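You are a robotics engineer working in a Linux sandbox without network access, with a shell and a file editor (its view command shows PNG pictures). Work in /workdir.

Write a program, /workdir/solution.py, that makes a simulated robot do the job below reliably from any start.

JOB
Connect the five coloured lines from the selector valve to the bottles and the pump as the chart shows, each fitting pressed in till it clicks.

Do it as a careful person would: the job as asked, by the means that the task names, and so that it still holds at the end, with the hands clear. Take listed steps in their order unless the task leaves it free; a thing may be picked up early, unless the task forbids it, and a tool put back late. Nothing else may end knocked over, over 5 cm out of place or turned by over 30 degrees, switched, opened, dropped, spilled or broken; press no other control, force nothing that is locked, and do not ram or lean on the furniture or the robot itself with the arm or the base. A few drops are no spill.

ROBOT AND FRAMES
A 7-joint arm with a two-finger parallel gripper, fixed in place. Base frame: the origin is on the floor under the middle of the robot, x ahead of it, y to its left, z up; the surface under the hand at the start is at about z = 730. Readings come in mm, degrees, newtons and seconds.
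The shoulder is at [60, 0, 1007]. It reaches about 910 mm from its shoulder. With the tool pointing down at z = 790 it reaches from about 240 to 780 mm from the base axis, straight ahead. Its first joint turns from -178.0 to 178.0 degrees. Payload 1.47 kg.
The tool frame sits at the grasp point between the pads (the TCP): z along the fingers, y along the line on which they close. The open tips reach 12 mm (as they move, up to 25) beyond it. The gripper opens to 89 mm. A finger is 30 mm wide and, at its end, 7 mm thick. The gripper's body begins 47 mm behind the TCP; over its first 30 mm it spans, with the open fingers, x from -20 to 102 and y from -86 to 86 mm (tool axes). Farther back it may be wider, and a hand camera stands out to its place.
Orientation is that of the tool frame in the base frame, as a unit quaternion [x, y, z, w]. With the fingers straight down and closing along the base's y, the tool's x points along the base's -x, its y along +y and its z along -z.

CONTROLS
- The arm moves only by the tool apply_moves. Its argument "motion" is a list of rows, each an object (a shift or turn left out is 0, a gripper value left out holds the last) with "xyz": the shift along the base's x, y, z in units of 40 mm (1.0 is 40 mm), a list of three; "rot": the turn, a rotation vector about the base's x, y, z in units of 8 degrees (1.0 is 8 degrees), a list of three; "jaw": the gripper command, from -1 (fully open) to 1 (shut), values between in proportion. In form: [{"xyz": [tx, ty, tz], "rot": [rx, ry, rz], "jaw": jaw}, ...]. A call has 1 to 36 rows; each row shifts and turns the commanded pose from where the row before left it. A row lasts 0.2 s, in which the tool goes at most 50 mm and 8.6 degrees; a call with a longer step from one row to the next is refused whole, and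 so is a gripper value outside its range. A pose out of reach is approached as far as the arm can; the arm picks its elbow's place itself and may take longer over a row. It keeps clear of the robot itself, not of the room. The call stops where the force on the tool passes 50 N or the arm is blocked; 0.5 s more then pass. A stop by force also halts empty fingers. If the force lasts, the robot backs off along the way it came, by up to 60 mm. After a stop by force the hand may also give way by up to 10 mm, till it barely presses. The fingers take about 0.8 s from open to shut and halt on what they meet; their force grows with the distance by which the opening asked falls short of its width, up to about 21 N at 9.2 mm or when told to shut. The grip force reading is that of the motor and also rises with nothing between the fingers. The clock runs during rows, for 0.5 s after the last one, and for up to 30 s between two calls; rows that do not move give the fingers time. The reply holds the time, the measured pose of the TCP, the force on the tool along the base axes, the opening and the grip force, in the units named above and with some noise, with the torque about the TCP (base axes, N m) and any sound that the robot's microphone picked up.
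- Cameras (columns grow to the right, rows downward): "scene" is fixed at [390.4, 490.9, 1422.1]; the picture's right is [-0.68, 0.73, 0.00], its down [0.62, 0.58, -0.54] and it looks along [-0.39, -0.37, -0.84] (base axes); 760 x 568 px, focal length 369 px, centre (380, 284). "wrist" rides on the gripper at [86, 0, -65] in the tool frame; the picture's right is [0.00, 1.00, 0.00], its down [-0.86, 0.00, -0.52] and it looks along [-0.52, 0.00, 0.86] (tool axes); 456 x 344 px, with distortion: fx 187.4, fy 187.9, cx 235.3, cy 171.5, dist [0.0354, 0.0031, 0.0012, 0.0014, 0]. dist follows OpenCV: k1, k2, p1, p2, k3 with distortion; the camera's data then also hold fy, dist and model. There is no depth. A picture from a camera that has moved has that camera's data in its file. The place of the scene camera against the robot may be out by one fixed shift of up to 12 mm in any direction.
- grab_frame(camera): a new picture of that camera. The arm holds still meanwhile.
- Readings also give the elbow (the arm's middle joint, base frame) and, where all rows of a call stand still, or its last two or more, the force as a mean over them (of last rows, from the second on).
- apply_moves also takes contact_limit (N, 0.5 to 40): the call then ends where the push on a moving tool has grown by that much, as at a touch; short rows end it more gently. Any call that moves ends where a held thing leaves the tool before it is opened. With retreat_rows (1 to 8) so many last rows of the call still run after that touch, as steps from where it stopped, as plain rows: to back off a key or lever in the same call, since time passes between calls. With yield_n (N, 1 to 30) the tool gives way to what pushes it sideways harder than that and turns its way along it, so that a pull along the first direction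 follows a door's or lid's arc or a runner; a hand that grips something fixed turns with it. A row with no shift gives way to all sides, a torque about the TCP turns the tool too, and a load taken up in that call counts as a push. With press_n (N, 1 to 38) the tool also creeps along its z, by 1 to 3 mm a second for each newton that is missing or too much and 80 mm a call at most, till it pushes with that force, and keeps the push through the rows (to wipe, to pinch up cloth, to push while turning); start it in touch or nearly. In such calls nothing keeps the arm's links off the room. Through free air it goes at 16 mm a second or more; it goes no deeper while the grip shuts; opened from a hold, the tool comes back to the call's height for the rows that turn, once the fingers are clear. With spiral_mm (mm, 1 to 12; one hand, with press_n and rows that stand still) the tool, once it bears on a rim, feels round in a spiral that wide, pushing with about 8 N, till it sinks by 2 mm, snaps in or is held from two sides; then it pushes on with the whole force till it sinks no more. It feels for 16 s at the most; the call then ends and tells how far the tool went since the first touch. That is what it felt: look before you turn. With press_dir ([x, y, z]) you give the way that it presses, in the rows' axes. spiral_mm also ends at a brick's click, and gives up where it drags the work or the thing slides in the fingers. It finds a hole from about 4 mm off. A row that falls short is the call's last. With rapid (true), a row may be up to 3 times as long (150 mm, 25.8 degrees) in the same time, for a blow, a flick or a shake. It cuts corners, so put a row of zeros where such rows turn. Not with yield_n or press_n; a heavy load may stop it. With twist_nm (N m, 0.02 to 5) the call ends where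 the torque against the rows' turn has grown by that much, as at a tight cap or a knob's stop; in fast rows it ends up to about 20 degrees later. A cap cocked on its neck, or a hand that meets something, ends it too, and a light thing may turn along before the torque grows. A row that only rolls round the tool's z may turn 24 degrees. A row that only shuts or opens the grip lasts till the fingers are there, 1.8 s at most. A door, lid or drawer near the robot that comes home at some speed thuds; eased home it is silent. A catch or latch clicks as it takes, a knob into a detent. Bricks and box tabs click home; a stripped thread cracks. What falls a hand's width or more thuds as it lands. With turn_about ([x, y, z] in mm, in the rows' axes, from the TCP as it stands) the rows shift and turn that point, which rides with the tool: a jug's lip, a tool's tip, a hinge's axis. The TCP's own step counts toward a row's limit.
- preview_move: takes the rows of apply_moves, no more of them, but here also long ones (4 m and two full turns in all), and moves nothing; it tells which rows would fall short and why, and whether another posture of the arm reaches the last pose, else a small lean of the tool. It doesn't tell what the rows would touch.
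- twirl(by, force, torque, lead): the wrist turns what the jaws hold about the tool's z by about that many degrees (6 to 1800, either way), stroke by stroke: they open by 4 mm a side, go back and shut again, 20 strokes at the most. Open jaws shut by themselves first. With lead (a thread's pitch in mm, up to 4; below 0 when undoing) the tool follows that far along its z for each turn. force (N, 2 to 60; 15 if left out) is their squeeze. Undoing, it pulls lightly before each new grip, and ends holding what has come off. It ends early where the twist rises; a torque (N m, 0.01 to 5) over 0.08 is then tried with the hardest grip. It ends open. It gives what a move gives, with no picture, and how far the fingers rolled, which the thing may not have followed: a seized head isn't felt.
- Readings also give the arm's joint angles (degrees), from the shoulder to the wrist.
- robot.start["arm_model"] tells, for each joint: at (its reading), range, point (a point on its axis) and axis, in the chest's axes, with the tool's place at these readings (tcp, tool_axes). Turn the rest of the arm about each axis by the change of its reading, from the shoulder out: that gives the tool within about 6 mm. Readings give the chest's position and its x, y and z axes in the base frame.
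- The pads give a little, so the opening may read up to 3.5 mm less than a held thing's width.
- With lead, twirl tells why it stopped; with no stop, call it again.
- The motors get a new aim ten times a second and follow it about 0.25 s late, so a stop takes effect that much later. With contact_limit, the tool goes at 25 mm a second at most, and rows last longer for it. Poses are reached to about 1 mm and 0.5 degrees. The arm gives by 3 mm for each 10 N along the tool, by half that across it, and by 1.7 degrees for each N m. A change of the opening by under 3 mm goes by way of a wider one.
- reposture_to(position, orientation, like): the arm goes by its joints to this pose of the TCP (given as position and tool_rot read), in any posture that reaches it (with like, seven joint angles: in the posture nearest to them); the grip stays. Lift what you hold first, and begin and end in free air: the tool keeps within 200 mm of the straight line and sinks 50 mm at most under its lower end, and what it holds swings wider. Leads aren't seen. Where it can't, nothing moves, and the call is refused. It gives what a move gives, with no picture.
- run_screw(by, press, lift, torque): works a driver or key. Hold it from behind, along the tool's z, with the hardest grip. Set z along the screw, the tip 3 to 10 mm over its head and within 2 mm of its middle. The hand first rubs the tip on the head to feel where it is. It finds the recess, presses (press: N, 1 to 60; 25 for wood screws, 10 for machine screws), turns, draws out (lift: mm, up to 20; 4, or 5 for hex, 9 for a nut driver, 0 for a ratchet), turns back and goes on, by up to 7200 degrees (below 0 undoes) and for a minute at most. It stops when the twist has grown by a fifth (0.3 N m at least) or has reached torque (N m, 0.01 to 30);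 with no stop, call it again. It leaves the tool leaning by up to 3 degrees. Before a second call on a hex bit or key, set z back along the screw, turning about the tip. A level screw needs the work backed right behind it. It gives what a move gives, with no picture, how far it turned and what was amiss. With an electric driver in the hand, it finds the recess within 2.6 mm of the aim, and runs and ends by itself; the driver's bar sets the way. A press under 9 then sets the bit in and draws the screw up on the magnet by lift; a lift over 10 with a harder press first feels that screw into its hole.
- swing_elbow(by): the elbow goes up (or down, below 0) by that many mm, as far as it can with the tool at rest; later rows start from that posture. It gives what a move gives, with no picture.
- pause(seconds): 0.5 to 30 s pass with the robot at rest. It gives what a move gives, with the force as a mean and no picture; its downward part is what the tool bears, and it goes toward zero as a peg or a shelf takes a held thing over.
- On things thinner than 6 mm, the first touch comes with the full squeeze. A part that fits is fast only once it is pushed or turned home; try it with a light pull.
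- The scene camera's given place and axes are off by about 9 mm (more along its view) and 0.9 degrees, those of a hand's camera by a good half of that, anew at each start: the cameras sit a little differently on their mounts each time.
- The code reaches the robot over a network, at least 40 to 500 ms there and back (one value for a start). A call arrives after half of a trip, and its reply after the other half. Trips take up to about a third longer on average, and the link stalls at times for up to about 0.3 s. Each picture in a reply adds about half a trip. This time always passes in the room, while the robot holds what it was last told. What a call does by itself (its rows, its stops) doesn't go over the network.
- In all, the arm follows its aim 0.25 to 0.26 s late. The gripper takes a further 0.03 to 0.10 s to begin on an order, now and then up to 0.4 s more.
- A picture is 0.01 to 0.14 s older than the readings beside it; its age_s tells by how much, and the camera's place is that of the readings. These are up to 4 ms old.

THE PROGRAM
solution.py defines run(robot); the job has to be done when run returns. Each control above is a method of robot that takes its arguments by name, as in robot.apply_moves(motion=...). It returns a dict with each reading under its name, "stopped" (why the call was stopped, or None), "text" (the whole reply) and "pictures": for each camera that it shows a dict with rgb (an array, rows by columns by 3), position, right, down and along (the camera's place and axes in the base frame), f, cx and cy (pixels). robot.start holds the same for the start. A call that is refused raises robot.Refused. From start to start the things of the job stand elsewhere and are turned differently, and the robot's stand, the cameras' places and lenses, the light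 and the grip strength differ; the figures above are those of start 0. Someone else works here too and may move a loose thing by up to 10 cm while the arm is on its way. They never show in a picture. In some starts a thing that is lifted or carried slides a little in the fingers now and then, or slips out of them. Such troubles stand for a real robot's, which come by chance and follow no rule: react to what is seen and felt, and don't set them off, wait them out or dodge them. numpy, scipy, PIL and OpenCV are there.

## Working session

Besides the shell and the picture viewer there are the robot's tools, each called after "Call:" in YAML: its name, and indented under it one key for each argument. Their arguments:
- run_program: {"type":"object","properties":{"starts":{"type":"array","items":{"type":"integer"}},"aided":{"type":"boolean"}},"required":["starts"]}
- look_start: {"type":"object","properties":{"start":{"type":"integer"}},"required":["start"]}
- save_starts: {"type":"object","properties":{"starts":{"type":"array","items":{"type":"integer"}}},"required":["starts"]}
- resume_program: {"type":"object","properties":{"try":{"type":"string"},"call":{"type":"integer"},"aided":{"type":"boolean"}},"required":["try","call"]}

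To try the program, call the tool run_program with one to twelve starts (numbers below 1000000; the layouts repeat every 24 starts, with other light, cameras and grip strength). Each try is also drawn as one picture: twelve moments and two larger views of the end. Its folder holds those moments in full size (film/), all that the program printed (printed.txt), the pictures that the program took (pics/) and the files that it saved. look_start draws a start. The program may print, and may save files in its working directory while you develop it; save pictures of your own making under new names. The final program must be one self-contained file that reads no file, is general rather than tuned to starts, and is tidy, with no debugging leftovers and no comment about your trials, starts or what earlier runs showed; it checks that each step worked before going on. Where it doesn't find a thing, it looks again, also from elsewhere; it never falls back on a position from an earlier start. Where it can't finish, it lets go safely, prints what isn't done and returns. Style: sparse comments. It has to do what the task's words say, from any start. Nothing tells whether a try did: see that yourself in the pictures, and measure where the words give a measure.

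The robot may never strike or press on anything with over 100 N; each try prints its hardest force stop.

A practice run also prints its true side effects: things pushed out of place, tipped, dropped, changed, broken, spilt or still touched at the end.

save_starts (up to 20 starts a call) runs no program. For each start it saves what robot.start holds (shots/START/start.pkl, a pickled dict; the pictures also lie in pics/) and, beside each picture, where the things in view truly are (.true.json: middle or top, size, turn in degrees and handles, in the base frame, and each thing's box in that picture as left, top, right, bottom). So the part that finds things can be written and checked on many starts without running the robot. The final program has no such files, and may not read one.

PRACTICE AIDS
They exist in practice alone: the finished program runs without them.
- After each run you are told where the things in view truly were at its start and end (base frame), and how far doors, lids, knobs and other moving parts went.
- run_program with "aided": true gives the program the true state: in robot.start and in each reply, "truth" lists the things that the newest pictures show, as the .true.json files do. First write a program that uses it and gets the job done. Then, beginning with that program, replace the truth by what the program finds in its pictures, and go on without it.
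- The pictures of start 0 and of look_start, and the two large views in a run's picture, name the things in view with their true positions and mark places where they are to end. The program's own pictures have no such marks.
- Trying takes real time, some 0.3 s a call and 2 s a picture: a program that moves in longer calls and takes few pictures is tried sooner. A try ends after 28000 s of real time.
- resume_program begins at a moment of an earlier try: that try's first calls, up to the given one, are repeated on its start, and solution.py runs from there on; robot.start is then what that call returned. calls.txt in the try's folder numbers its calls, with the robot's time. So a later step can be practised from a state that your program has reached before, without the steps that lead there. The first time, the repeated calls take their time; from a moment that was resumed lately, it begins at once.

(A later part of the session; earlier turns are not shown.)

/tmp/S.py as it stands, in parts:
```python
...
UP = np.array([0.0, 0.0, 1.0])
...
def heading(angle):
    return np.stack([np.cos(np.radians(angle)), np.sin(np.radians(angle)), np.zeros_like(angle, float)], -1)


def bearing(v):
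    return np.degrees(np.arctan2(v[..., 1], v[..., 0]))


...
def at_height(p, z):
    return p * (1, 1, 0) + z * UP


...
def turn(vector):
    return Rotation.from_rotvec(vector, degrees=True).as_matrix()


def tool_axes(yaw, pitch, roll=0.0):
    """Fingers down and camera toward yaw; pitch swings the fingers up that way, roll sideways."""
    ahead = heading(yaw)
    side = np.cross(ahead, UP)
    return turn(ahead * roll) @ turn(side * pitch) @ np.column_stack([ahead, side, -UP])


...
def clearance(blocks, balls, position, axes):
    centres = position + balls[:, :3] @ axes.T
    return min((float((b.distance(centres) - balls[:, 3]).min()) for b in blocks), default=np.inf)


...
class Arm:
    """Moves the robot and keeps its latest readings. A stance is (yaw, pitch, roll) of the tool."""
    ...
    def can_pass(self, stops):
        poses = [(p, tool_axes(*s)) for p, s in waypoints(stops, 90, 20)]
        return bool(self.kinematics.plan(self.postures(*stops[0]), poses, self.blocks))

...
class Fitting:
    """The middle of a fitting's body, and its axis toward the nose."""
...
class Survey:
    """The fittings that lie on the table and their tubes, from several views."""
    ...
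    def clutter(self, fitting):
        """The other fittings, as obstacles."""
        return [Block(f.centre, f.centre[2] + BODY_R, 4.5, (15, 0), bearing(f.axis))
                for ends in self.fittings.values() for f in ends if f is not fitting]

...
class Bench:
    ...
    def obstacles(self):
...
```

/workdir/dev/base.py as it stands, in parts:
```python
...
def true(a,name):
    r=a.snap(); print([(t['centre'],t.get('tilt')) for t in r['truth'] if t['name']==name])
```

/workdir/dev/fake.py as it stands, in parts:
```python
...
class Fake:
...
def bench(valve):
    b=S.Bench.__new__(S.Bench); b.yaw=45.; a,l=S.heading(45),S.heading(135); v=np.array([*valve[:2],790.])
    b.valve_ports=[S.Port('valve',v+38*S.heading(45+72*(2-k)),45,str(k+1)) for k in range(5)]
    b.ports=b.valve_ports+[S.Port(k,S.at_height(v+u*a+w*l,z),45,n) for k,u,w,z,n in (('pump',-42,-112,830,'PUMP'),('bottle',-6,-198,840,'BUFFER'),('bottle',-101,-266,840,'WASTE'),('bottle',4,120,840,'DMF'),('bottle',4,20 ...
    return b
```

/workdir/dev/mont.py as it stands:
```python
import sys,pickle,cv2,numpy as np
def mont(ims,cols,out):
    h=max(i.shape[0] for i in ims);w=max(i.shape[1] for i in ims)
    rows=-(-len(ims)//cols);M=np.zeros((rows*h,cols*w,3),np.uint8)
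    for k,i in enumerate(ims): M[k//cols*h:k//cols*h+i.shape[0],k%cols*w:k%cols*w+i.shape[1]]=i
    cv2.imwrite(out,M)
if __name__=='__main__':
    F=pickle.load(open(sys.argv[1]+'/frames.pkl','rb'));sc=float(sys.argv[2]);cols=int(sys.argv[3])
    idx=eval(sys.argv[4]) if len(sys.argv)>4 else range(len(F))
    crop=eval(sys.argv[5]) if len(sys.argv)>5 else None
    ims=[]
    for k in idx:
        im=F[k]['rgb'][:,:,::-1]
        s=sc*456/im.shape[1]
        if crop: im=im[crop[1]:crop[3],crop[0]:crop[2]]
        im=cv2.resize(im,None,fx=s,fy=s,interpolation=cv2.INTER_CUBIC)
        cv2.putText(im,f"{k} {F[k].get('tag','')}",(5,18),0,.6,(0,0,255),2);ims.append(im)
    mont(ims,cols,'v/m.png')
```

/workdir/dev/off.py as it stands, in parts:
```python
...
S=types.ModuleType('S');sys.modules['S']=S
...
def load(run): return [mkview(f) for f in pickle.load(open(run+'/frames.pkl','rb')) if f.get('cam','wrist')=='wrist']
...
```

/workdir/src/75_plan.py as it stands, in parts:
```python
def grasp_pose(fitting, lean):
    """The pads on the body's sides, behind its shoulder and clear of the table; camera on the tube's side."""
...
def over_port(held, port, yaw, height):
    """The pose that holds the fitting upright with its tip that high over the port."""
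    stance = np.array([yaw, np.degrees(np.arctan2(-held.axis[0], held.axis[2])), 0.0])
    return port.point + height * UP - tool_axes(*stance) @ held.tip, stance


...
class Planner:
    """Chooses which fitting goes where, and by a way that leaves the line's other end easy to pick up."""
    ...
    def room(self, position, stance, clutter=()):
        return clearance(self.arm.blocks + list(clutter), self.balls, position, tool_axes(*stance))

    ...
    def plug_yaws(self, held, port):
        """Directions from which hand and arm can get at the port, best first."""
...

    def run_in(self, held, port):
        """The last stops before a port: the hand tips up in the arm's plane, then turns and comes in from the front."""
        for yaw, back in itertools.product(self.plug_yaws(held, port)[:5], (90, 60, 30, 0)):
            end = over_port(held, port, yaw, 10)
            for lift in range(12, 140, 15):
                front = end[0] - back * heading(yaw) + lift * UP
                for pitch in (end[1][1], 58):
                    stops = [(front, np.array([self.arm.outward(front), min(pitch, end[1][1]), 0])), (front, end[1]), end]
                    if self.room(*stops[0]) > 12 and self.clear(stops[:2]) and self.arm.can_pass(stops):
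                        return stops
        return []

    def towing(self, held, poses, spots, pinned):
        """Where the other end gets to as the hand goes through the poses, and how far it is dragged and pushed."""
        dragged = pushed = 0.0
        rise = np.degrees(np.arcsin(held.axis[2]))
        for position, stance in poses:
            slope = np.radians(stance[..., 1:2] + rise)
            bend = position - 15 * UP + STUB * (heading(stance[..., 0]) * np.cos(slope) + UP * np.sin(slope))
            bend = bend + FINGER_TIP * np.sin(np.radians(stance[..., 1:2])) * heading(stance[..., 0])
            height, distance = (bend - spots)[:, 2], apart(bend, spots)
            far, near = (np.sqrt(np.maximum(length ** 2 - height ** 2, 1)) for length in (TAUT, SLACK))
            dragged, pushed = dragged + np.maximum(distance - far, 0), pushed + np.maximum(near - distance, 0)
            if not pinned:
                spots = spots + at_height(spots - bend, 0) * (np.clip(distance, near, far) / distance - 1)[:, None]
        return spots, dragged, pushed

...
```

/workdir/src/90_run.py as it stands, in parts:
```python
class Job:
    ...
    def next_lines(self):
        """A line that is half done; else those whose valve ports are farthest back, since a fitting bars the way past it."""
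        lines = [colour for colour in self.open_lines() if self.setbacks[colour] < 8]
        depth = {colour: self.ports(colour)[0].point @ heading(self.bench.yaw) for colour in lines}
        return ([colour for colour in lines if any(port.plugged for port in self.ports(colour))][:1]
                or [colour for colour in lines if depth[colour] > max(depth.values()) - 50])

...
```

```bash
cd /workdir && cat src/30_view.py src/40_ports.py src/60_lines.py
```

```text
class Camera:
    """The hand camera. Its mount is a shift from the TCP and a turn, both in its own stated axes."""

    def __init__(self, arm):
        self.arm = arm
        picture = arm.robot.start["pictures"]["wrist"]
        stated = np.column_stack([picture[k] for k in ("right", "down", "along")])
        self.nominal = np.concatenate([(picture["position"] - arm.position) @ stated, np.zeros(3)])
        self.mount = self.nominal.copy()
        self.place = (picture["position"] - arm.position) @ arm.axes
        self.sight = picture["along"] @ arm.axes
        self.first = View(self, picture)

    def look(self):
        self.arm.note(self.arm.robot.pause(seconds=0.5))
        return View(self, self.arm.robot.grab_frame(camera="wrist")["pictures"]["wrist"])

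    def look_at(self, point, distance, yaw, pitch):
        position = point - tool_axes(yaw, pitch) @ (self.place + self.sight * distance)
        self.arm.travel(position, (yaw, pitch, 0.0))
        return self.look()

    def tour(self, aims):
        """Views for those aims of look_at that the arm can reach."""
        for aim in aims:
            try:
                view = self.look_at(*aim)
            except Trouble as e:
                dbg('tour', aim, e)
                continue
            yield view


class View:
    """A white-balanced picture of the hand camera, with the pose that it was taken from."""

    def __init__(self, camera, picture):
        self.camera = camera
        self.tcp, self.tool, self.opening = camera.arm.position, camera.arm.axes, camera.arm.opening
        self.stated = np.column_stack([picture[k] for k in ("right", "down", "along")])
        self.focal = np.array([picture["f"], picture.get("fy", picture["f"])])
        self.middle = np.array([picture["cx"], picture["cy"]])
        self.dist = np.array(picture.get("dist", np.zeros(5)), float)
        rgb = np.asarray(picture["rgb"], np.float32)
        lit = rgb[(rgb.min(2) > 45) & (rgb.max(2) < 245)]
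        cast = lit / lit.mean(1, keepdims=True)
        grey = np.abs(cast - 1).max(1) < 0.12
        self.rgb = rgb / np.median(cast[grey], axis=0) if grey.sum() > 500 else rgb
        self.tints, self.thin = {}, {}

    def tint(self, colour):
        """For each pixel, about 1 where it has a line's colour and 0 where it has not."""
        if colour not in self.tints:
            if colour == "white":
                light = self.rgb.min(2)
                around = cv2.medianBlur(light.clip(0, 255).astype(np.uint8), 45).astype(np.float32)
                tint = (light - around) / np.minimum(0.8 * around, 250 - around).clip(40, None)
            else:
                chroma = self.rgb - self.rgb.mean(2, keepdims=True)
                paint = PAINT[colour] - np.mean(PAINT[colour])
                astray = np.linalg.norm(np.cross(chroma, unit(paint)), axis=2)
                tint = (chroma @ unit(paint) - 1.5 * np.maximum(astray - 6, 0)) / np.linalg.norm(paint)
            self.tints[colour] = tint.clip(0, 1.2).astype(np.float32)
        return self.tints[colour]

    def ridges(self, colour):
        """The thin parts of a tint."""
        if colour not in self.thin:
            tint = cv2.GaussianBlur(self.tint(colour), (0, 0), 0.8)
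            broad = cv2.morphologyEx(tint, cv2.MORPH_OPEN, np.ones((11, 11), np.uint8))
            self.thin[colour] = np.where(self.unblocked() > 0, tint - broad + UNSEEN * broad, UNSEEN)
        return self.thin[colour]

    def pose(self, mount=None):
        mount = self.camera.mount if mount is None else mount
        return self.tcp + self.stated @ mount[:3], self.stated @ turn(mount[3:])

    def project(self, points, mount=None):
        origin, axes = self.pose(mount)
        local = (points - origin) @ axes
        x, y = np.moveaxis(local[..., :2] / np.maximum(local[..., 2:], 1.0), -1, 0).clip(-4, 4)
        k1, k2, p1, p2, k3 = self.dist
        r2 = x * x + y * y
        gain = 1 + r2 * (k1 + r2 * (k2 + r2 * k3))
        bent = [x * gain + 2 * p1 * x * y + p2 * (r2 + 2 * x * x),
                y * gain + 2 * p2 * x * y + p1 * (r2 + 2 * y * y)]
        return np.stack(bent, -1) * self.focal + self.middle

    def rays(self, pixels):
        """Where the pixels' rays meet the plane one unit before the camera."""
        return cv2.undistortPoints(((np.array(pixels) - self.middle) / self.focal)[:, None], np.eye(3), self.dist)[:, 0]

    def unblocked(self, blocks=()):
        """Mask of the pixels that neither the hand nor the blocks cover."""
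        mask = np.ones(self.rgb.shape[:2], np.uint8)
        inner = self.opening / 2 - 1
        boxes = [((-25, 25), (-52, 52), (-60, -44))]
        for s in (-1, 1):
            boxes += [((-16, 16), (s * inner, s * (inner + 14)), (-25, FINGER_TIP + 1)),
                      ((-16, 16), (s * inner * 0.6, s * (inner + 24)), (-48, -12)),
                      ((-8, 8), (s * inner, s * (inner + 50)), (-55, -25))]
        solids = [self.tcp + np.array(list(itertools.product(*box))) @ self.tool.T for box in boxes]
        for corners in solids + [block.corners() for block in blocks]:
            cv2.fillConvexPoly(mask, cv2.convexHull(self.project(corners).round().astype(np.int32)), 0)
        return mask


class Plan:
    """A view redrawn as seen from above, on the level plane through centre; yaw points up in it."""

    def __init__(self, view, centre, reach, step, yaw=0.0, blocks=()):
        ticks = np.arange(-round(reach / step), round(reach / step) + 1) * step
        self.step, self.yaw = step, yaw
        self.points = centre - ticks[:, None, None] * heading(yaw) + ticks[None, :, None] * heading(yaw - 90)
        self.radius = np.hypot(*np.meshgrid(ticks, ticks))
        self.pixels = view.project(self.points).astype(np.float32)
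        self.rgb = self.redraw(view.rgb)
        self.seen = cv2.remap(view.unblocked(blocks), self.pixels, None, cv2.INTER_NEAREST) > 0

    def redraw(self, image):
        return cv2.remap(image, self.pixels, None, cv2.INTER_LINEAR, borderMode=cv2.BORDER_REPLICATE)

    def ring(self, inner, outer):
        ticks = np.arange(-int(outer / self.step), int(outer / self.step) + 1) * self.step
        radius = np.hypot(*np.meshgrid(ticks, ticks))
        return ((radius >= inner) & (radius <= outer)).astype(np.uint8)

    def ring_mean(self, image, inner, outer):
        kernel = self.ring(inner, outer)
        return cv2.filter2D(image.astype(np.float32), -1, kernel / kernel.sum())


def peaks(score, least, spacing, most=8):
    """Indices of the local maxima of a score, best first, so many cells apart."""
    score, found = score.copy(), []
    while score.max() > least and len(found) < most:
        index = np.unravel_index(score.argmax(), score.shape)
        found.append(index)
        cv2.circle(score, index[::-1], spacing, least - 1, -1)
    return found


def sample(image, pixels, outside=0):
    return map_coordinates(image, np.moveaxis(pixels, -1, 0)[::-1], order=1, cval=outside)


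@dataclass(eq=False)
class Port:
    kind: str
    point: np.ndarray
    yaw: float = 0.0
    name: str = ""
    colour: str = ""
    plugged: bool = False


def face_mask(rgb, kind):
    """Pixels in the colour of the face around a port: blue on bottles, beige elsewhere."""
    r, g, b = np.moveaxis(rgb, -1, 0)
    if kind == "bottle":
        return (b > 1.45 * r) & (b > 1.35 * g) & (b > 50)
    glare = (r > 243) & (r > b - 6)
    return ((b < 0.91 * r) | glare) & (b > 0.55 * r) & (g > 0.85 * r) & (g < 1.06 * r) & (r > 90)


def find_valve(view):
    origin, axes = view.pose()
    level = TABLE + PORT_HEIGHT["valve"]
    plan = Plan(view, origin + axes[:, 2] * (level - origin[2]) / axes[2, 2], 600, 3.0)
    beige = face_mask(plan.rgb, "valve") & plan.seen
    score = plan.ring_mean(beige, 0, 48) - plan.ring_mean(beige | ~plan.seen, 62, 76)
    return [plan.points[index] for index in peaks(score * plan.seen, 0.55, 33)]


def bare_spots(plan, kind):
    """How much of the face's colour each pixel lacks, and how much it looks like a port's middle."""
    mix, gain = ((-1, -1, 2), 1.0) if kind == "bottle" else ((1, 1, -1), 1.4)
    tint = plan.rgb @ np.array(mix, np.float32)
    face = face_mask(plan.rgb, kind) & plan.seen
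    if face.sum() < 20:
        return np.zeros_like(tint), np.zeros_like(tint)
    lack = np.clip(gain * (1 - tint / np.median(tint[face])), 0, 1)
    return lack, plan.ring_mean(lack, 0, 2.5) - cv2.dilate(plan.ring_mean(lack, 0, 1), plan.ring(6.8, 7.8))


def find_valve_ports(view, centre, least):
    """Where the valve's five evenly spaced ports appear on the level of centre; empty if they don't."""
    plan = Plan(view, centre, 75, 1.0)
    score = np.maximum(bare_spots(plan, "valve")[1], 0) * plan.seen
    best = (least, [])
    for first, radius in itertools.product(range(72), PORT_CIRCLE + np.arange(-5, 6)):
        spokes = np.array([radius * heading(first + 72 * k) for k in range(5)])
        total = np.mean([np.roll(score, s[:2].round().astype(int), (0, 1)) for s in spokes], 0) * (plan.radius < 31)
        if total.max() > best[0]:
            best = (total.max(), list(plan.points[np.unravel_index(total.argmax(), total.shape)] + spokes))
    return best[1]


def find_single_ports(view, valve):
    """Bottle caps and the pump's port block around the valve."""
    ports = []
    origin = view.pose()[0]
    for kind in ("bottle", "pump"):
        plan = Plan(view, at_height(valve, TABLE + PORT_HEIGHT[kind]), 380, 1.0)
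        face = face_mask(plan.rgb, kind) & plan.seen
        if kind == "bottle":
            shape = plan.ring_mean(face, 0, 24) - plan.ring_mean(face, 36, 44)
        else:
            shape = plan.ring_mean(face, 5, 11) - plan.ring_mean(face, 24, 30)
            ghost = origin + (valve - origin) * (plan.points[0, 0, 2] - origin[2]) / (valve[2] - origin[2])
            shape[np.linalg.norm(plan.points - ghost, axis=2) < 58] = 0
        score = np.where(shape > 0.5, bare_spots(plan, kind)[1], -1)
        ports += [Port(kind, plan.points[index]) for index in peaks(score * plan.seen, 0.1, 45)]
    return ports


def locate_port(view, kind, near, slack):
    """The middle of a port's mouth on its own level, or None if it does not show plainly."""
    plan = Plan(view, near, slack + 12, 0.4)
    lack, score = bare_spots(plan, kind)
    found = peaks(score * plan.seen * (plan.radius <= slack), 0.3, 100)
    if not found:
        return None
    point = plan.points[found[0]]
    for _ in range(3):
        distance = np.linalg.norm(plan.points - point, axis=2)
        weight = np.clip(lack - 0.25, 0, 0.4) * (distance < 6)
        point = np.tensordot(weight, plan.points, 2) / weight.sum()
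    return point if plan.seen[distance < 8].all() else None


def adjust(camera, ports, sightings):
    """Fits the camera's mount and the ports' places to sightings (view, port, pixel)."""
    guess = np.array([port.point for port in ports])

    def misfit(x):
        points = x[6:].reshape(-1, 3)
        errors = [(view.project(points[ports.index(port)], x[:6]) - pixel) / 0.25
                  for view, port, pixel in sightings]
        prior = (x[:6] - camera.nominal) / (6, 6, 12, 1, 1, 1)
        return np.concatenate(errors + [prior, (points - guess).ravel() / 40])

    fit = least_squares(misfit, np.concatenate([camera.mount, guess.ravel()]), loss="soft_l1", x_scale="jac")
    camera.mount = fit.x[:6]
    for port, point in zip(ports, fit.x[6:].reshape(-1, 3)):
        port.point = point
    return 0.25 * float(np.median(np.abs(fit.fun[:2 * len(sightings)])))


@dataclass(eq=False)
class Fitting:
    """The middle of a fitting's body, and its axis toward the nose."""
    colour: str
    centre: np.ndarray
    axis: np.ndarray
    quality: float = 0.0

    @property
    def tip(self):
        return self.centre + self.axis * (BODY / 2 + NOSE)

    @property
    def tail(self):
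        return self.centre - self.axis * (BODY / 2 + CONE)

    @property
    def dip(self):
        return float(np.degrees(np.arcsin(-self.axis[2])))

    def in_tool(self, position, axes):
        return Fitting(self.colour, (self.centre - position) @ axes, self.axis @ axes)

    def in_room(self, position, axes):
        return Fitting(self.colour, position + axes @ self.centre, axes @ self.axis)

    def outline(self, view, pixels):
        """Signed distances of pixels from the coloured part and from the nose."""
        side = unit(np.cross(self.axis, UP))
        angles = np.radians(np.arange(0, 360, 15))
        circle = np.outer(np.cos(angles), side) + np.outer(np.sin(angles), np.cross(side, self.axis))
        end = -BODY / 2 - CONE
        rims = np.array([(BODY / 2, NOSE_R), (BODY / 2 + NOSE, NOSE_R), (-BODY / 2, 6.0), (BODY / 2, 6.0),
                         (-BODY / 2, 5.5), (end, 2.9), (end, TUBE_R), (end - 20, TUBE_R)])
        # The underside is in shadow, so the colour shows a little high.
        drawn = view.project(self.centre + UP + rims[:, :1, None] * self.axis + rims[:, 1:, None] * circle)
        angles = angles + np.radians(bearing((drawn[3] - drawn[2]).mean(0)))
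        normals = np.array([np.cos(angles), np.sin(angles)])
        support = (drawn.reshape(4, -1, 2) @ normals).max(1)
        distance = ((pixels @ normals)[:, None] - support).max(2)
        return distance[:, 1:].min(1), distance[:, 0]


class Patch:
    """The pixels of a view around a fitting."""

    def __init__(self, view, fitting, blocks):
        self.view = view
        scale = view.focal[0] / max((fitting.centre - view.pose()[0]) @ view.pose()[1][:, 2], 60)
        reach = int(32 * scale)
        pixels = np.mgrid[-reach:reach + 1, -reach:reach + 1].reshape(2, -1).T + view.project(fitting.centre).astype(int)
        near = np.minimum(*fitting.outline(view, pixels)) < 2 + 4 * scale
        behind = view.project(fitting.tail - np.outer((0, 16), fitting.axis))
        near &= np.linalg.norm(pixels - behind[0], axis=1) < np.linalg.norm(pixels - behind[1], axis=1)
        clear = sample(view.unblocked(blocks), pixels) > 0
        self.usable = (near & clear).sum() > max(0.8 * near.sum(), 60)
        self.pixels = pixels[near & clear]
        self.values = sample(view.tint(fitting.colour), self.pixels)

    def misfit(self, fitting, blur):
        """What is left of the tint after taking out the fitting's silhouette, as a share of the whole."""
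        body, nose = (0.5 - 0.5 * np.tanh(d / blur) for d in fitting.outline(self.view, self.pixels))
        shape = body + nose * (1 - body) * {"yellow": 0.3, "white": 0.15}.get(fitting.colour, 0)
        strength = max(shape @ self.values / (shape @ shape + 1e-6), 0.35)
        return (self.values - strength * shape) / (np.linalg.norm(self.values) + 0.1)


def fit_fitting(guess, views, blocks):
    """Moves a fitting until its silhouette matches the views; its quality tells how well it does."""
    def posed(x):
        return Fitting(guess.colour, x[:3], heading(x[3]) * np.cos(np.radians(x[4])) - UP * np.sin(np.radians(x[4])))

    def misfit(x):
        dip = np.radians(x[4])
        resting = TABLE + max(BODY_R * np.cos(dip) + BODY / 2 * abs(np.sin(dip)), (BODY / 2 + NOSE) * np.sin(dip) + 2)
        prior = [(x[2] - resting) / 30, x[4] / 300, (x[5] - 1.2) / 6]
        return np.concatenate([patch.misfit(posed(x), x[5]) for patch in patches] + [prior])

    x = np.array([*guess.centre, bearing(guess.axis), guess.dip, 1.3])
    for last in (False, False, True):
        patches = [patch for patch in (Patch(view, posed(x), blocks) for view in views) if patch.usable]
        if last or not patches:
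            break
        x = x + least_squares(lambda step: misfit(x + step), np.zeros(6), x_scale=(2, 2, 2, 8, 8, 0.2), ftol=1e-3, max_nfev=12).x
    fitting = posed(x)
    fitting.quality = 1 - float(np.median([np.linalg.norm(patch.misfit(fitting, x[5])) for patch in patches] or [1]))
    return fitting


def trace_tube(views, colour, start, direction, length):
    """Follows a tube through the views; returns points on it, and how plainly each of them shows."""
    bends = np.array([np.zeros(3)] + [size * heading(a) for size in (0.12, 0.3) for a in range(0, 360, 45)])
    paths, ways, total = np.array([[[*start, 1.0]]]), direction[None], np.zeros(1)
    for _ in range(int(length / STRIDE)):
        side = unit(np.cross(ways, (0.02, 0.01, 1.0)))
        ways = unit(ways[:, None] + bends[:, :1] * side[:, None] + bends[:, 1:2] * np.cross(ways, side)[:, None])
        points = paths[:, -1:, :3] + STRIDE * ways
        plain = np.mean([np.log(0.06 + sample(view.ridges(colour), view.project(points), UNSEEN)) for view in views], 0)
        total = (total[:, None] + plain - 3 * (bends ** 2).sum(1) - 0.2 * (points[..., 2] < TABLE)).ravel()
        steps = np.dstack([points, np.exp(plain) - 0.06]).reshape(-1, 4)
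        order = np.argsort(-total)[:600]
        keep = order[np.sort(np.unique((steps[order, :3] // 1.5) @ (1e8, 1e4, 1), return_index=True)[1])[:100]]
        paths = np.concatenate([paths[keep // len(bends)], steps[keep, None]], 1)
        ways, total = ways.reshape(-1, 3)[keep], total[keep]
    return paths[0, 1:, :3], paths[0, 1:, 3]


class Survey:
    """The fittings that lie on the table and their tubes, from several views."""

    def __init__(self, views, centre, blocks, free_ends):
        self.views, self.blocks = views, blocks
        self.plans = [Plan(view, at_height(centre, TABLE + BODY_R), 420, 1.6, blocks=blocks) for view in views]
        self.fittings, self.tubes = {}, {}
        for colour, count in free_ends.items():
            guesses = self.guesses(colour)
            found = [fit_fitting(guess, views, blocks) for guess in guesses[:count + 1]]
            self.fittings[colour] = []
            for fitting in sorted(found, key=lambda f: -f.quality):
                if fitting.quality > 0.55 and all(apart(fitting.centre, f.centre) > 12 for f in self.fittings[colour]):
                    self.fittings[colour].append(fitting)
            self.rejected = found
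            ends = self.fittings[colour] = self.fittings[colour][:count]
            traces = [trace_tube(views, colour, end.tail, -end.axis, TUBE / max(len(ends), 1)) for end in ends or guesses[:1]]
            self.tubes[colour] = np.vstack([np.zeros((0, 3))] + [plain_part(*trace) for trace in traces])

    def guesses(self, colour):
        """Thick places of that colour with a tube leading off, the likeliest first."""
        plan, seen = self.plans[0], np.array([plan.seen for plan in self.plans])
        layers = np.sqrt([plan.redraw(view.tint(colour)) for plan, view in zip(self.plans, self.views)])
        tint = ((layers * seen).sum(0) / seen.sum(0).clip(1, None)).astype(np.float32) ** 2
        offsets = plan.points[:41, :41] - plan.points[20, 20]
        yaws, scores = range(0, 180, 15), []
        for yaw in yaws:
            along, across = np.abs(offsets @ heading(yaw)), np.abs(offsets @ heading(yaw + 90))
            body = (along < 12) & (across < 6)
            around = (along < 24) & (across < 13) & ~body
            scores.append(cv2.filter2D(tint, -1, body / body.sum() - 1.5 * around / around.sum()))
        scores, guesses = np.dstack(scores), []
        for index in peaks(scores.max(2), 0.1, 15, 14):
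            centre, along = plan.points[index], heading(yaws[scores[index].argmax()])
            plain = [np.percentile(trace_tube(self.views, colour, centre + 16 * way, way, 66)[1][2:], 35) for way in (-along, along)]
            if max(plain) > 0.17:
                axis = along if plain[0] > plain[1] else -along
                guesses.append(Fitting(colour, centre + 2 * axis, axis, scores[index].max()))
                guesses[-1].plain = max(plain), min(plain)
        return guesses

    def others(self, colour):
        """Points on the tubes of the other colours, where they are down on the table."""
        points = np.vstack([np.zeros((1, 3))] + [tube for c, tube in self.tubes.items() if c != colour])
        return points[points[:, 2] < TABLE + 22]

    def clutter(self, fitting):
        """The other fittings, as obstacles."""
        return [Block(f.centre, f.centre[2] + BODY_R, 4.5, (15, 0), bearing(f.axis))
                for ends in self.fittings.values() for f in ends if f is not fitting]

    def cover(self, colour, points):
        """How strongly another line's colour shows on top of these points."""
        def shown(c):
            return np.median([sample(view.tint(c), view.project(points)) for view in self.views], 0)

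        return max((shown(other) - shown(colour)).max(initial=0) for other in self.tubes)


def plain_part(points, plain):
    """A traced tube up to where it fades."""
    return points[:np.argmax(np.cumsum(np.append(0, np.minimum(plain, 0.3) - 0.15)))]
```

```bash
cd /workdir && cat src/70_bench.py dev/hooks.py dev/tp.py dev/fake.py dev/off.py dev/sel.py build.sh
```

```text
class Bench:
    """What stands on the bench, found by looking."""

    def __init__(self, arm, camera):
        self.arm, self.camera = arm, camera
        self.sightings = []
        self.ports = self.seek_valve()
        self.valve_ports = list(self.ports)
        spoke = bearing(self.ports[0].point - self.valve)
        self.calibrate()
        self.yaw = wrap(self.ports[0].yaw + bearing(self.ports[0].point - self.valve) - spoke)
        self.seek_single_ports(self.seek_chart())
        self.blocks = self.obstacles()
        arm.blocks = list(self.blocks)

    @property
    def valve(self):
        return np.mean([port.point for port in self.valve_ports], 0)

    def place(self, ahead, left, height=0.0):
        """A point given from the valve's foot, along the bench's axes."""
        return at_height(self.valve + ahead * heading(self.yaw) + left * heading(self.yaw + 90), TABLE + height)

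    def seek_valve(self):
        arm, level = self.arm, TABLE + PORT_HEIGHT["valve"]
        yaws = arm.outward(arm.position) + np.array([0, -30, 30, -60, -15, 15, 60, -90])
        for view in self.camera.tour((at_height(arm.kinematics.shoulder + 540 * heading(y), level), 400, y, 31)
                                     for y in yaws):
            guesses = [g for g in find_valve(view) if find_valve_ports(view, g, 0.1)]
            dbg('valve?', guesses)
            for guess in guesses:
                for close in self.camera.tour([(guess, 215, arm.outward(guess), 31)]):
                    points = find_valve_ports(close, guess, 0.3)
                    ports = read_valve(close, points) if points else []
                    if ports:
                        self.sight(close, ports)
                        return ports
        raise Trouble("the selector valve was not found")

    def sight(self, view, ports, offset=0.0):
        seen = []
        for port in ports:
            point = locate_port(view, port.kind, port.point + offset, 8)
            if point is not None:
                self.sightings.append((view, port, view.project(point)))
                seen.append(port)
        return seen

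    def calibrate(self):
        """Views the valve from several sides, which pins down both it and the camera's mount."""
        good, outward = 0, self.arm.outward(self.valve)
        sides = ((235, 75, 12), (330, 0, 25), (235, -85, 12), (240, 0, 68), (240, 35, 45), (240, -35, 45), (220, 0, 15))
        for view in self.camera.tour((self.valve, far, outward + swing, pitch) for far, swing, pitch in sides):
            points = find_valve_ports(view, self.valve, 0.2)
            if points and len(self.sight(view, self.ports, np.mean(points, 0) - self.valve)) >= 3:
                good += 1
                scatter = adjust(self.camera, self.ports, self.sightings)
                dbg('calib', len(self.sightings), round(scatter, 3), self.camera.mount - self.camera.nominal, self.valve, round(apart(self.valve, self.ports[0].point), 2))
                if good >= 4 and scatter < 0.5:
                    return
        raise Trouble("the valve's ports could not be measured")

    def seek_chart(self):
        """Gives each valve port its colour; returns, for each colour, a picture of its other port's name."""
        aims = [(self.place(290, left, 150), far, pitch) for left, far, pitch in
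                ((-40, 430, 88), (-140, 440, 80), (80, 440, 80), (-40, 360, 85), (-260, 440, 80), (220, 440, 80))]
        for view in self.camera.tour((point, far, self.arm.outward(point), pitch) for point, far, pitch in aims):
            rows = read_chart(view)
            if rows:
                for port in self.valve_ports:
                    port.colour = next(colour for colour, number, _ in rows if number == port.name)
                return {colour: word for colour, _, word in rows}
        raise Trouble("the chart could not be read")

    def seek_single_ports(self, words):
        spots = ((-110, 0), (-110, -170), (-110, 170), (-220, -100), (-220, 100), (-30, 0))
        for view in self.camera.tour((self.place(*spot, 60), 370, self.yaw, 31) for spot in spots):
            self.sight(view, self.ports)
            for port in sorted(find_single_ports(view, self.valve), key=lambda p: p.point @ heading(self.yaw + 90)):
                if min(apart(port.point, known.point) for known in self.ports) > 30:
                    self.inspect(port, view, words)
            if len(self.ports) == 2 * len(words):
                scatter = adjust(self.camera, self.ports, self.sightings)
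                dbg('calib', len(self.sightings), round(scatter, 3), self.camera.mount - self.camera.nominal, self.valve, round(apart(self.valve, self.ports[0].point), 2))
                dbg([(p.colour, ((p.point - self.valve) @ turn(self.yaw * UP)).round(1).tolist()) for p in self.ports[5:]])
                return
        raise Trouble("the bottles and the pump were not all found")

    def inspect(self, port, view, words):
        """Measures a port from close by, and keeps it if the chart names its label."""
        yaw = self.arm.outward(port.point)
        for close in self.camera.tour([(port.point - 25 * heading(yaw), 175, yaw, 31)]):
            point = locate_port(close, port.kind, port.point, 12)
            if point is None:
                dbg('false port', port)
                return
            port.point, port.yaw, port.name = point, self.yaw, port.kind
            match, port.colour = max((label_likeness(close, port, word), colour) for colour, word in words.items())
            dbg('label', port.kind, port.colour, round(match, 2))
            if match > 0.76 and sum(known.colour == port.colour for known in self.ports) < 2:
                self.ports.append(port)
                self.sight(view, [port])
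                self.sight(close, self.ports)

    def obstacles(self):
        ahead, valve = heading(self.yaw), self.valve
        blocks = [Block(valve, valve[2], 50), Block(valve, TABLE + 36, 0, (56, 56), self.yaw)]
        for port in self.ports:
            point, top = port.point, port.point[2]
            if port.kind == "pump":
                blocks += [Block(point, top, 0, (13, 17), self.yaw),
                           Block(point + 51 * ahead, top, 0, (40, 29), self.yaw)]
            elif port.kind == "bottle":
                blocks += [Block(point, top, 28), Block(point + 32 * ahead, top, 0, (7, 9), self.yaw),
                           Block(point, TABLE + 6, 0, (40, 37), self.yaw)]
        return blocks




# ---- development hooks ----
import pickle as _pickle, time as _time, traceback as _tb, sys as _sys
np.set_printoptions(precision=2, suppress=True, linewidth=160)
_LOG = dict(views=[], notes=[], calls=0, clock=0)
_OUT = open('dbg.txt', 'w')
def dbg(*a): print(f"[{_LOG['calls']} {_LOG['clock']:.0f}s v{len(_LOG['views'])-1}]", *a, file=_OUT, flush=True)
class _Spy:
    def __init__(s, r): s._r = r; s.start = r.start; s.Refused = r.Refused; s.truth = r.start.get('truth')
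    def __getattr__(s, n):
        f = getattr(s._r, n)
        def g(**k):
            try: r = f(**k)
            except s._r.Refused as e:
                dbg('REFUSED', n, e); raise
            _LOG['calls'] += 1; _LOG['clock'] = r.get('clock', _LOG['clock'])
            if n == 'grab_frame': s.truth = r.get('truth')
            if r.get('heard'): dbg('heard', r['heard'])
            if r.get('stopped') and 'as much as was asked' not in r['stopped']: dbg('stopped', n, r['stopped'])
            if n == 'reposture_to' and np.abs(np.array(r['joint angles']) - k['like']).max() > 12: dbg('posture', np.array(k['like']).round(), r['joint angles'])
            if 'position' in r: _LOG['notes'].append((_LOG['calls'], n, r['clock'], r['position'], r.get('mean force', r['wrist_force']), r['opening'], r['joint angles'], r['moment']))
            return r
        return g
_vinit = View.__init__
def _vi(self, camera, picture):
    _vinit(self, camera, picture)
    fr = _sys._getframe(1); names = []
    while fr and len(names) < 4: names.append(fr.f_code.co_name); fr = fr.f_back
    tag = [n for n in names if n not in ('look', 'look_at', '__init__')]
    self.truth = getattr(camera.arm.robot, 'truth', None)
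    _LOG['views'].append(dict(picture, p=self.tcp, R=self.tool, opening=self.opening, truth=self.truth, tag=(tag or [''])[0], call=_LOG['calls'], info=dict(_LOG.get('info', {}))))
    _LOG['camera'] = camera
View.__init__ = _vi
_run = run
def run(robot):
    t = _time.time()
    try: _run(_Spy(robot))
    except Exception: _tb.print_exc(file=_sys.stdout)
    finally:
        cam = _LOG.pop('camera', None)
        for v in _LOG['views']: v['mount'] = cam.mount; v['nominal'] = cam.nominal
        _pickle.dump(_LOG['views'], open('frames.pkl', 'wb')); _pickle.dump({k: v for k, v in _LOG.items() if k != 'views'}, open('log.pkl', 'wb'))
        dbg('real time', round(_time.time() - t), 'cpu', round(_time.process_time()))
def info(**k): _LOG.setdefault('info', {}).update(k)
def report(job, lines, moves, move):
    b = job.bench; uv = lambda p: ((np.array(p) - at_height(b.valve, TABLE)) @ turn(b.yaw * UP)).round().astype(int).tolist()
    s = job.planner.survey
    dbg('seen', {c: [(uv(f.centre), round(wrap(bearing(f.axis) - b.yaw)), round(f.dip), round(f.quality, 2)) for f in s.fittings[c]] for c in lines})
    if len(moves) > 1: dbg('costs', [(m.fitting.colour[0], uv(m.fitting.centre)[1], m.port.name, round(m.cost)) for m in moves if m], 'cover', {c: round(float(s.cover(c, s.tubes[c])), 2) for c in lines})
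    if move:
        info(port=move.port.name)
        dbg('MOVE', move.fitting.colour, move.port.name, 'lean', move.lean, 'via', uv(move.stops[1][0]), 'front', uv(move.stops[2][0]), 'yaw', round(move.stops[-1][1][0] - b.yaw), 'landing', uv(move.landing))
from fake import *
import time,itertools
for s in eval(sys.argv[1]):
    T=json.load(open(glob.glob(f'shots/{s}/pics/*scene*.true.json')[0])); T=T if isinstance(T,list) else T['things']
    v=[t for t in T if 'valve' in t['name']]
    c=np.mean([t['centre'] for t in T if t['name']=='green fitting'],0); b=bench(v[0]['centre'] if v else c+85*S.heading(45)-12*S.heading(135))
    for p,col in zip(b.ports,'blue red white yellow green white green yellow red blue'.split()): p.colour=col
    b.blocks=b.obstacles(); arm=S.Arm(Fake(s)); arm.blocks=b.blocks
    U=lambda p:((np.array(p)-S.at_height(b.valve,730))@S.turn(b.yaw*S.UP)).round().astype(int).tolist()
    sv=S.Survey.__new__(S.Survey); sv.fittings={};sv.tubes={}; sv.cover=lambda *a:0
    for col in S.COLOURS:
        P=[np.array(t['centre'],float) for t in T if t['name']==col+' fitting']
        sv.fittings[col]=[S.Fitting(col,p,S.heading(S.bearing(p-q))) for p,q in itertools.permutations(P)]
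        sv.tubes[col]=np.linspace(P[0],P[-1],67)[3:-3]
    pl=S.Planner(arm,b,sv); t0=time.time(); print('start',s,U(arm.kinematics.shoulder))
    for tier in (['red','white','yellow'],['blue','green']):
        while tier:
            ms=[pl.move(f,p,q) for col in tier for f in sv.fittings[col] for p,q in itertools.permutations([p for p in b.ports if p.colour==col])]
            m=min(filter(None,ms),key=lambda m:m.cost); col=m.fitting.colour; tier.remove(col); m.port.plugged=True
            f=S.Fitting(col,m.landing,S.heading(S.bearing(m.landing-m.port.point))); sv.fittings[col]=[f]
            m2=pl.move(f,[p for p in b.ports if p.colour==col and not p.plugged][0],m.port)
            d=lambda m:(m.port.name,round(m.cost),'via',U(m.stops[1][0]),'fr',U(m.stops[2][0]),round(m.stops[2][1][1]),'yaw',round(m.stops[-1][1][0]-45)) if m else [None]
            print(' ',col,sum(x is None for x in ms),U(m.fitting.centre)[:2],*d(m),'land',U(m.landing)[:2],'|',*d(m2))
            del sv.fittings[col],sv.tubes[col]
    print('  t',round(time.time()-t0,1))
from off import *
import json
class Fake:
    class Refused(Exception): pass
    def __init__(s,n):
        s.start=pickle.load(open(f'/workdir/shots/{n}/start.pkl','rb')); s.r=dict(s.start); s.log=[]
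    def reposture_to(s,position,orientation,like):
        s.r.update({'position':position,'tool_rot':orientation,'joint angles':like}); s.log.append(np.array(like)); return s.r
    def apply_moves(s,motion,**k):
        for m in motion:
            s.r['position']=np.array(s.r['position'])+40*np.array(m.get('xyz',(0,0,0)))
            s.r['tool_rot']=(S.Rotation.from_rotvec(8*np.array(m.get('rot',(0,0,0))),degrees=True)*S.Rotation.from_quat(s.r['tool_rot'])).as_quat()
        return s.r
def bench(valve):
    b=S.Bench.__new__(S.Bench); b.yaw=45.; a,l=S.heading(45),S.heading(135); v=np.array([*valve[:2],790.])
    b.valve_ports=[S.Port('valve',v+38*S.heading(45+72*(2-k)),45,str(k+1)) for k in range(5)]
    b.ports=b.valve_ports+[S.Port(k,S.at_height(v+u*a+w*l,z),45,n) for k,u,w,z,n in (('pump',-42,-112,830,'PUMP'),('bottle',-6,-198,840,'BUFFER'),('bottle',-101,-266,840,'WASTE'),('bottle',4,120,840,'DMF'),('bottle',4,205,840,'WATER'))]
    return b
import pickle,glob,types,sys,os,numpy as np,cv2
sys.path.insert(0,'/workdir/dev')
from mont import mont
np.set_printoptions(precision=2,suppress=True,linewidth=170)
S=types.ModuleType('S');sys.modules['S']=S
S.dbg=lambda *a:None
src=''.join(open(f).read() for f in sorted(glob.glob('/workdir/src/*.py')))
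open('/tmp/S.py','w').write(src)
exec(compile(src,'/tmp/S.py','exec'),S.__dict__)
NS=types.SimpleNamespace
def mkview(f,cam=None):
    st=np.column_stack([f[k] for k in ('right','down','along')])
    nom=np.concatenate([(f['position']-f['p'])@st,np.zeros(3)])
    cam=cam or NS(mount=f.get('mount',nom),nominal=f.get('nominal',nom))
    cam.arm=NS(position=f['p'],axes=f['R'],opening=f['opening'])
    v=S.View(cam,f);v.f=f;return v
def load(run): return [mkview(f) for f in pickle.load(open(run+'/frames.pkl','rb')) if f.get('cam','wrist')=='wrist']
def shot(s):
    d=pickle.load(open(f'/workdir/shots/{s}/start.pkl','rb'))
    return mkview(dict(d['pictures']['wrist'],p=np.array(d['position']),R=S.Rotation.from_quat(d['tool_rot']).as_matrix(),opening=d['opening']))
def bgr(x): return np.clip(x,0,255).astype(np.uint8)[:,:,::-1].copy()
def uv(p): return np.array([(p[0]+p[1])/2**.5,(p[1]-p[0])/2**.5,p[2]])
def benchof(V):
    inf=V[-1].f['info']; b=S.Bench.__new__(S.Bench); b.yaw=inf['yaw']
    b.ports=[S.Port(k,p,b.yaw,n) for k,p,n in inf['ports']]; b.valve_ports=b.ports[:5]
    if not any(p.kind=='pump' for p in b.ports): b.ports.append(S.Port('pump',S.at_height(b.valve-42*S.heading(b.yaw)-112*S.heading(b.yaw+90),830)))
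    b.uv=lambda p:((np.array(p)-S.at_height(b.valve,730))@S.turn(b.yaw*S.UP)).round(1)
    return b
import sys,pickle,cv2,numpy as np
from mont import mont
# usage: sel.py steps scale cols crop run...
steps=sys.argv[1].split(',');sc=float(sys.argv[2]);cols=int(sys.argv[3]);crop=eval(sys.argv[4]);ims=[]
for r in sys.argv[5:]:
    F=pickle.load(open(r+'/frames.pkl','rb'))
    for k,f in enumerate(F):
        if f['info'].get('step') in steps or str(k) in steps:
            im=f['rgb'][:,:,::-1]
            if crop: im=im[crop[1]:crop[3],crop[0]:crop[2]]
            im=cv2.resize(im,None,fx=sc,fy=sc,interpolation=cv2.INTER_CUBIC)
            cv2.putText(im,f"s{r.split('start')[-1]}:{k} {f['info'].get('step','')} {f['info'].get('port','')}",(3,14),0,.5,(0,0,255),2);ims.append(im)
mont(ims,cols,'v/m.png')
#!/bin/bash
cd /workdir; cat src/*.py dev/hooks.py > solution.py
```

```bash
cd /workdir && python3 - <<'E'
import re
p='src/75_plan.py'; s=open(p).read()
a=s.index('    def run_in('); b=s.index('    def towing(')
s=s[:a]+'''    def run_in(self, held, port):
        """The last stops before a port: the hand tips up, in the arm's plane or the port's, and comes in from the front."""
        for yaw, back in itertools.product(self.plug_yaws(held, port)[:5], (90, 60, 30, 0)):
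            end = over_port(held, port, yaw, 10)
            fronts = end[0] - back * heading(yaw) + np.outer(range(12, 140, 15), UP)
            outward, pitch = self.arm.outward(fronts[0]), end[1][1]
            for tipped in ((outward, pitch, 0), (outward, min(pitch, 58), 0), (yaw, pitch, 0)):
                stances = np.array([(tipped[0], 25, 0), tipped, end[1]])
                stops = next(filter(self.clear, ([(front, stance) for stance in stances] for front in fronts)), None)
                if stops and self.arm.can_pass(stops + [end]):
                    return stops + [end]
        return []

'''+s[b:]
open(p,'w').write(s)
p='src/90_run.py'; s=open(p).read()
s=s.replace("max(depth.values()) - 50]","max(depth.values()) - 35]")
open(p,'w').write(s)
E
cat > dev/t.py <<'E'
from fake import *
import time,itertools
for s in eval(sys.argv[1]):
    T=json.load(open(glob.glob(f'shots/{s}/pics/*scene*.true.json')[0])); T=T if isinstance(T,list) else T['things']
    v=[t for t in T if 'valve' in t['name']]
    c=np.mean([t['centre'] for t in T if t['name']=='green fitting'],0); b=bench(v[0]['centre'] if v else c+85*S.heading(45)-12*S.heading(135))
    for p,col in zip(b.ports,'blue red white yellow green white green yellow red blue'.split()): p.colour=col
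    b.blocks=b.obstacles(); arm=S.Arm(Fake(s)); arm.blocks=b.blocks
    U=lambda p:((np.array(p)-S.at_height(b.valve,730))@S.turn(b.yaw*S.UP)).round().astype(int).tolist()
    sv=S.Survey.__new__(S.Survey); sv.fittings={};sv.tubes={}; sv.cover=lambda *a:0
    for col in S.COLOURS:
        P=[np.array(t['centre'],float) for t in T if t['name']==col+' fitting']
        sv.fittings[col]=[S.Fitting(col,p,S.heading(S.bearing(p-q))) for p,q in itertools.permutations(P)]
        sv.tubes[col]=np.linspace(P[0],P[-1],67)[3:-3]
    pl=S.Planner(arm,b,sv)
    for col in ['green','blue']:
      for f in sv.fittings[col]:
        out=[]
        for lean in (16,4):
            p,st=S.grasp_pose(f,lean)
            out.append(([round(pl.room(p+S.UP*h,st)) for h in (0,30,60,100)], round(S.clearance(sv.clutter(f),pl.balls,p,S.tool_axes(*st)))))
        print(s,bool(v),col,U(f.centre),out)
E
python3 dev/t.py "(0,3,16,19)"
```

```text
0 False green [-88, 212, 6] [([6, 6, 17, 44], 15), ([3, 3, 15, 43], 15)]
0 False green [-82, -188, 6] [([-3, 6, 17, 29], 21), ([-4, -4, 11, 28], 21)]
0 False blue [-127, 189, 6] [([52, 52, 56, 78], 13), ([47, 47, 51, 74], 13)]
0 False blue [-127, -211, 6] [([12, 21, 21, 21], 12), ([-1, 17, 20, 20], 12)]
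3 False green [-73, 211, 6] [([-3, -3, 12, 29], 37), ([-10, -10, 8, 29], 37)]
3 False green [-97, -187, 6] [([-1, 13, 21, 44], 15), ([6, 6, 17, 43], 15)]
3 False blue [-137, 202, 6] [([56, 56, 60, 81], 30), ([53, 53, 57, 78], 30)]
3 False blue [-137, -194, 6] [([28, 39, 39, 39], 14), ([11, 33, 38, 38], 14)]
16 False green [-80, 212, 6] [([1, 1, 14, 36], 25), ([-4, -4, 12, 36], 25)]
16 False green [-90, -188, 6] [([-1, 9, 19, 36], 16), ([0, 0, 14, 36], 16)]
16 False blue [-131, 202, 6] [([51, 51, 55, 77], 19), ([48, 48, 51, 74], 19)]
16 False blue [-131, -198, 6] [([24, 34, 34, 34], 16), ([6, 30, 33, 33], 16)]
19 False green [-69, 211, 6] [([-5, -5, 9, 25], 34), ([-13, -13, 5, 25], 36)]
19 False green [-101, -187, 6] [([1, 14, 23, 44], 62), ([9, 9, 19, 43], 61)]
19 False blue [-118, 146, 6] [([38, 38, 43, 68], 50), ([36, 36, 41, 67], 49)]
19 False blue [-173, -250, 6] [([1, 1, 13, 26], 26), ([-9, -9, 8, 26], 28)]
```

```bash
cd /workdir && ls shots | tr '\n' ' '; ls runs | tr '\n' ' '; python3 - <<'E'
import json,glob,collections
c=collections.Counter()
for f in glob.glob('shots/*/pics/*.true.json'):
    T=json.load(open(f)); T=T if isinstance(T,list) else T['things']
    c.update(set(t['name'] for t in T))
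print(c)
E
sed -n 1,45p dev/old_hand.py
```

```text
0 1 10 11 12 13 14 15 16 17 18 19 2 20 21 22 23 3 4 5 6 7 8 9 003_start0 004_start21 005_start0 006_start0 007_start0 008_start0 009_start0 010_start0 011_start0 011_start3 011_start6 012_start0 012_start1 012_start5 013_start0 013_start1 013_start5 014_start16 014_start19 014_start2 014_start3 014_start7 014_start9 Counter({'yellow fitting': 48, 'white line': 48, 'white fitting': 48, 'yellow line': 48, 'blue line': 48, 'green fitting': 48, 'blue fitting': 48, 'red fitting': 48, 'green line': 48, 'red line': 48, 'line chart': 2, 'tip rack': 2})
def grasp_pose(fitting, lean):
    """The pads on the body's sides, behind its shoulder and just over the table; camera on the tube's side."""
    along = heading(bearing(fitting.axis))
    stance = np.array([bearing(-along), -lean, 0.0])
    axes = tool_axes(*stance)
    position = fitting.centre + along * (BODY / 2 - 2.5 - axes @ (-FINGER_HALF, 0, FINGER_TIP) @ along)
    return at_height(position, TABLE + 0.5 - axes[2] @ (FINGER_HALF, 0, FINGER_TIP)), stance


class Plugger:
    """Picks fittings up and presses them into ports."""

    def __init__(self, arm, camera, bench):
        self.arm, self.camera, self.bench = arm, camera, bench
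        self.balls = np.vstack([finger_balls(AJAR), hand_balls(AJAR)])
        self.held = None

    def room(self, position, stance):
        return clearance(self.arm.blocks, self.balls, position, tool_axes(*stance))

    def over_port(self, held, port, yaw, height):
        """The pose that holds the fitting upright with its tip that high over the port."""
        stance = np.array([yaw, np.degrees(np.arctan2(-held.axis[0], held.axis[2])), 0.0])
        return port.point + height * UP - tool_axes(*stance) @ held.tip, stance

    def plug_yaws(self, held, port):
        """Directions from which hand and arm can get at the port, best first."""
        blocks, rated = self.arm.blocks, []
        for yaw in self.bench.yaw + np.arange(-70, 36, 7):
            position, stance = self.over_port(held, port, yaw, -NOSE)
            axes = tool_axes(*stance)
            room = min(clearance([b for b in blocks if b.top > port.point[2] + 2], finger_balls(AJAR), position, axes) + 3,
                       clearance(blocks, hand_balls(AJAR), position, axes))
            strain = self.arm.kinematics.postures(position, axes, blocks)[1] if room > 3 else []
            if len(strain):
                rated.append((min(strain) / 20 - min(room, 13) + 0.03 * abs(yaw - self.bench.yaw), yaw))
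        return [yaw for _, yaw in sorted(rated)]

    def carries(self, held, port, position, stance, spot):
        """Low, clear ways from a grasp to just over the port, as lists of stops."""
        for yaw, bridged in itertools.product(self.plug_yaws(held, port)[:5], (False, True)):
            end = self.over_port(held, port, yaw, 10)
            for lift in range(0, 161, 20):
                stops = [(position + UP * (45 + lift), stance)]
                front = (end[0] - 70 * heading(yaw) + UP * (12 + lift / 2), end[1])
```

```bash
cd /workdir && cat > dev/valves.py <<'E'
from off import *
import json
out=json.load(open('dev/valves.json')) if os.path.exists('dev/valves.json') else {}
for r in sorted(glob.glob('runs/*')):
    s=int(r.split('start')[-1])
    if s>23 or str(s) in out or not os.path.exists(r+'/frames.pkl'): continue
    F=pickle.load(open(r+'/frames.pkl','rb')); inf=F[-1].get('info',{})
    if 'ports' in inf: out[str(s)]=np.mean([p for k,p,n in inf['ports'][:5]],0).round(1).tolist()+[round(float(inf['yaw']),1)]
json.dump(out,open('dev/valves.json','w')); print(out)
E
python3 dev/valves.py
sed -i "s/b=bench(v\[0\]\['centre'\] if v else c+85\*S.heading(45)-12\*S.heading(135))/v=json.load(open('dev\/valves.json')).get(str(s)); b=bench(v or c+85*S.heading(45)-12*S.heading(135))/" dev/t.py dev/tp.py
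python3 dev/t.py "(2,3,7,9,16,19)"
```

```text
{'16': [307.3, 526.7, 790.0, 45.0], '19': [343.0, 491.6, 790.3, 45.8], '2': [343.0, 562.1, 790.1, 45.3], '3': [307.8, 597.3, 790.4, 44.9], '7': [272.1, 632.7, 790.5, 45.1], '9': [307.6, 597.3, 790.5, 45.2]}
2 True green [-86, 209, 6] [([8, 8, 18, 42], 33), ([2, 2, 15, 41], 33)]
2 True green [-96, -192, 6] [([2, 11, 20, 40], 53), ([4, 4, 15, 39], 52)]
2 True blue [-146, 172, 6] [([68, 68, 71, 89], 29), ([69, 69, 72, 90], 29)]
2 True blue [-198, -225, 6] [([36, 36, 40, 57], 16), ([26, 26, 32, 57], 15)]
3 True green [-65, 223, 6] [([-16, -16, 4, 22], 37), ([-18, -18, 3, 22], 37)]
3 True green [-89, -176, 6] [([-7, 3, 20, 32], 15), ([6, 6, 17, 32], 15)]
3 True blue [-129, 213, 6] [([46, 46, 50, 73], 30), ([44, 44, 48, 72], 30)]
3 True blue [-129, -183, 6] [([24, 27, 39, 49], 14), ([17, 37, 43, 48], 14)]
7 True green [-71, 207, 6] [([-4, -4, 10, 27], 34), ([-12, -12, 6, 26], 33)]
7 True green [-79, -193, 6] [([-2, -2, 11, 25], 25), ([-11, -11, 6, 25], 25)]
7 True blue [-129, 213, 6] [([46, 46, 50, 74], 13), ([45, 45, 49, 72], 12)]
7 True blue [-129, -187, 6] [([26, 30, 42, 45], 11), ([13, 35, 42, 44], 10)]
9 True green [-90, 220, 6] [([6, 6, 17, 45], 18), ([6, 6, 17, 45], 17)]
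9 True green [-80, -179, 6] [([-7, 2, 19, 28], 23), ([0, 1, 14, 28], 23)]
9 True blue [-133, 216, 6] [([49, 49, 53, 75], 9), ([48, 48, 52, 75], 8)]
9 True blue [-128, -184, 6] [([24, 27, 39, 48], 13), ([16, 36, 43, 47], 13)]
16 True green [-78, 222, 6] [([-5, -5, 12, 34], 25), ([-6, -6, 12, 34], 25)]
16 True green [-88, -178, 6] [([-7, 3, 20, 32], 16), ([5, 5, 16, 33], 16)]
16 True blue [-129, 213, 6] [([46, 46, 50, 73], 19), ([44, 44, 48, 72], 19)]
16 True blue [-129, -188, 6] [([25, 30, 42, 44], 16), ([13, 34, 42, 43], 16)]
19 True green [-70, 209, 6] [([-2, -2, 11, 26], 34), ([-11, -11, 6, 26], 36)]
19 True green [-102, -190, 6] [([3, 14, 23, 41], 62), ([7, 9, 19, 40], 61)]
19 True blue [-119, 144, 6] [([39, 39, 44, 69], 50), ([37, 37, 42, 67], 49)]
19 True blue [-174, -252, 6] [([-1, -1, 12, 27], 26), ([-10, -10, 7, 26], 28)]
```

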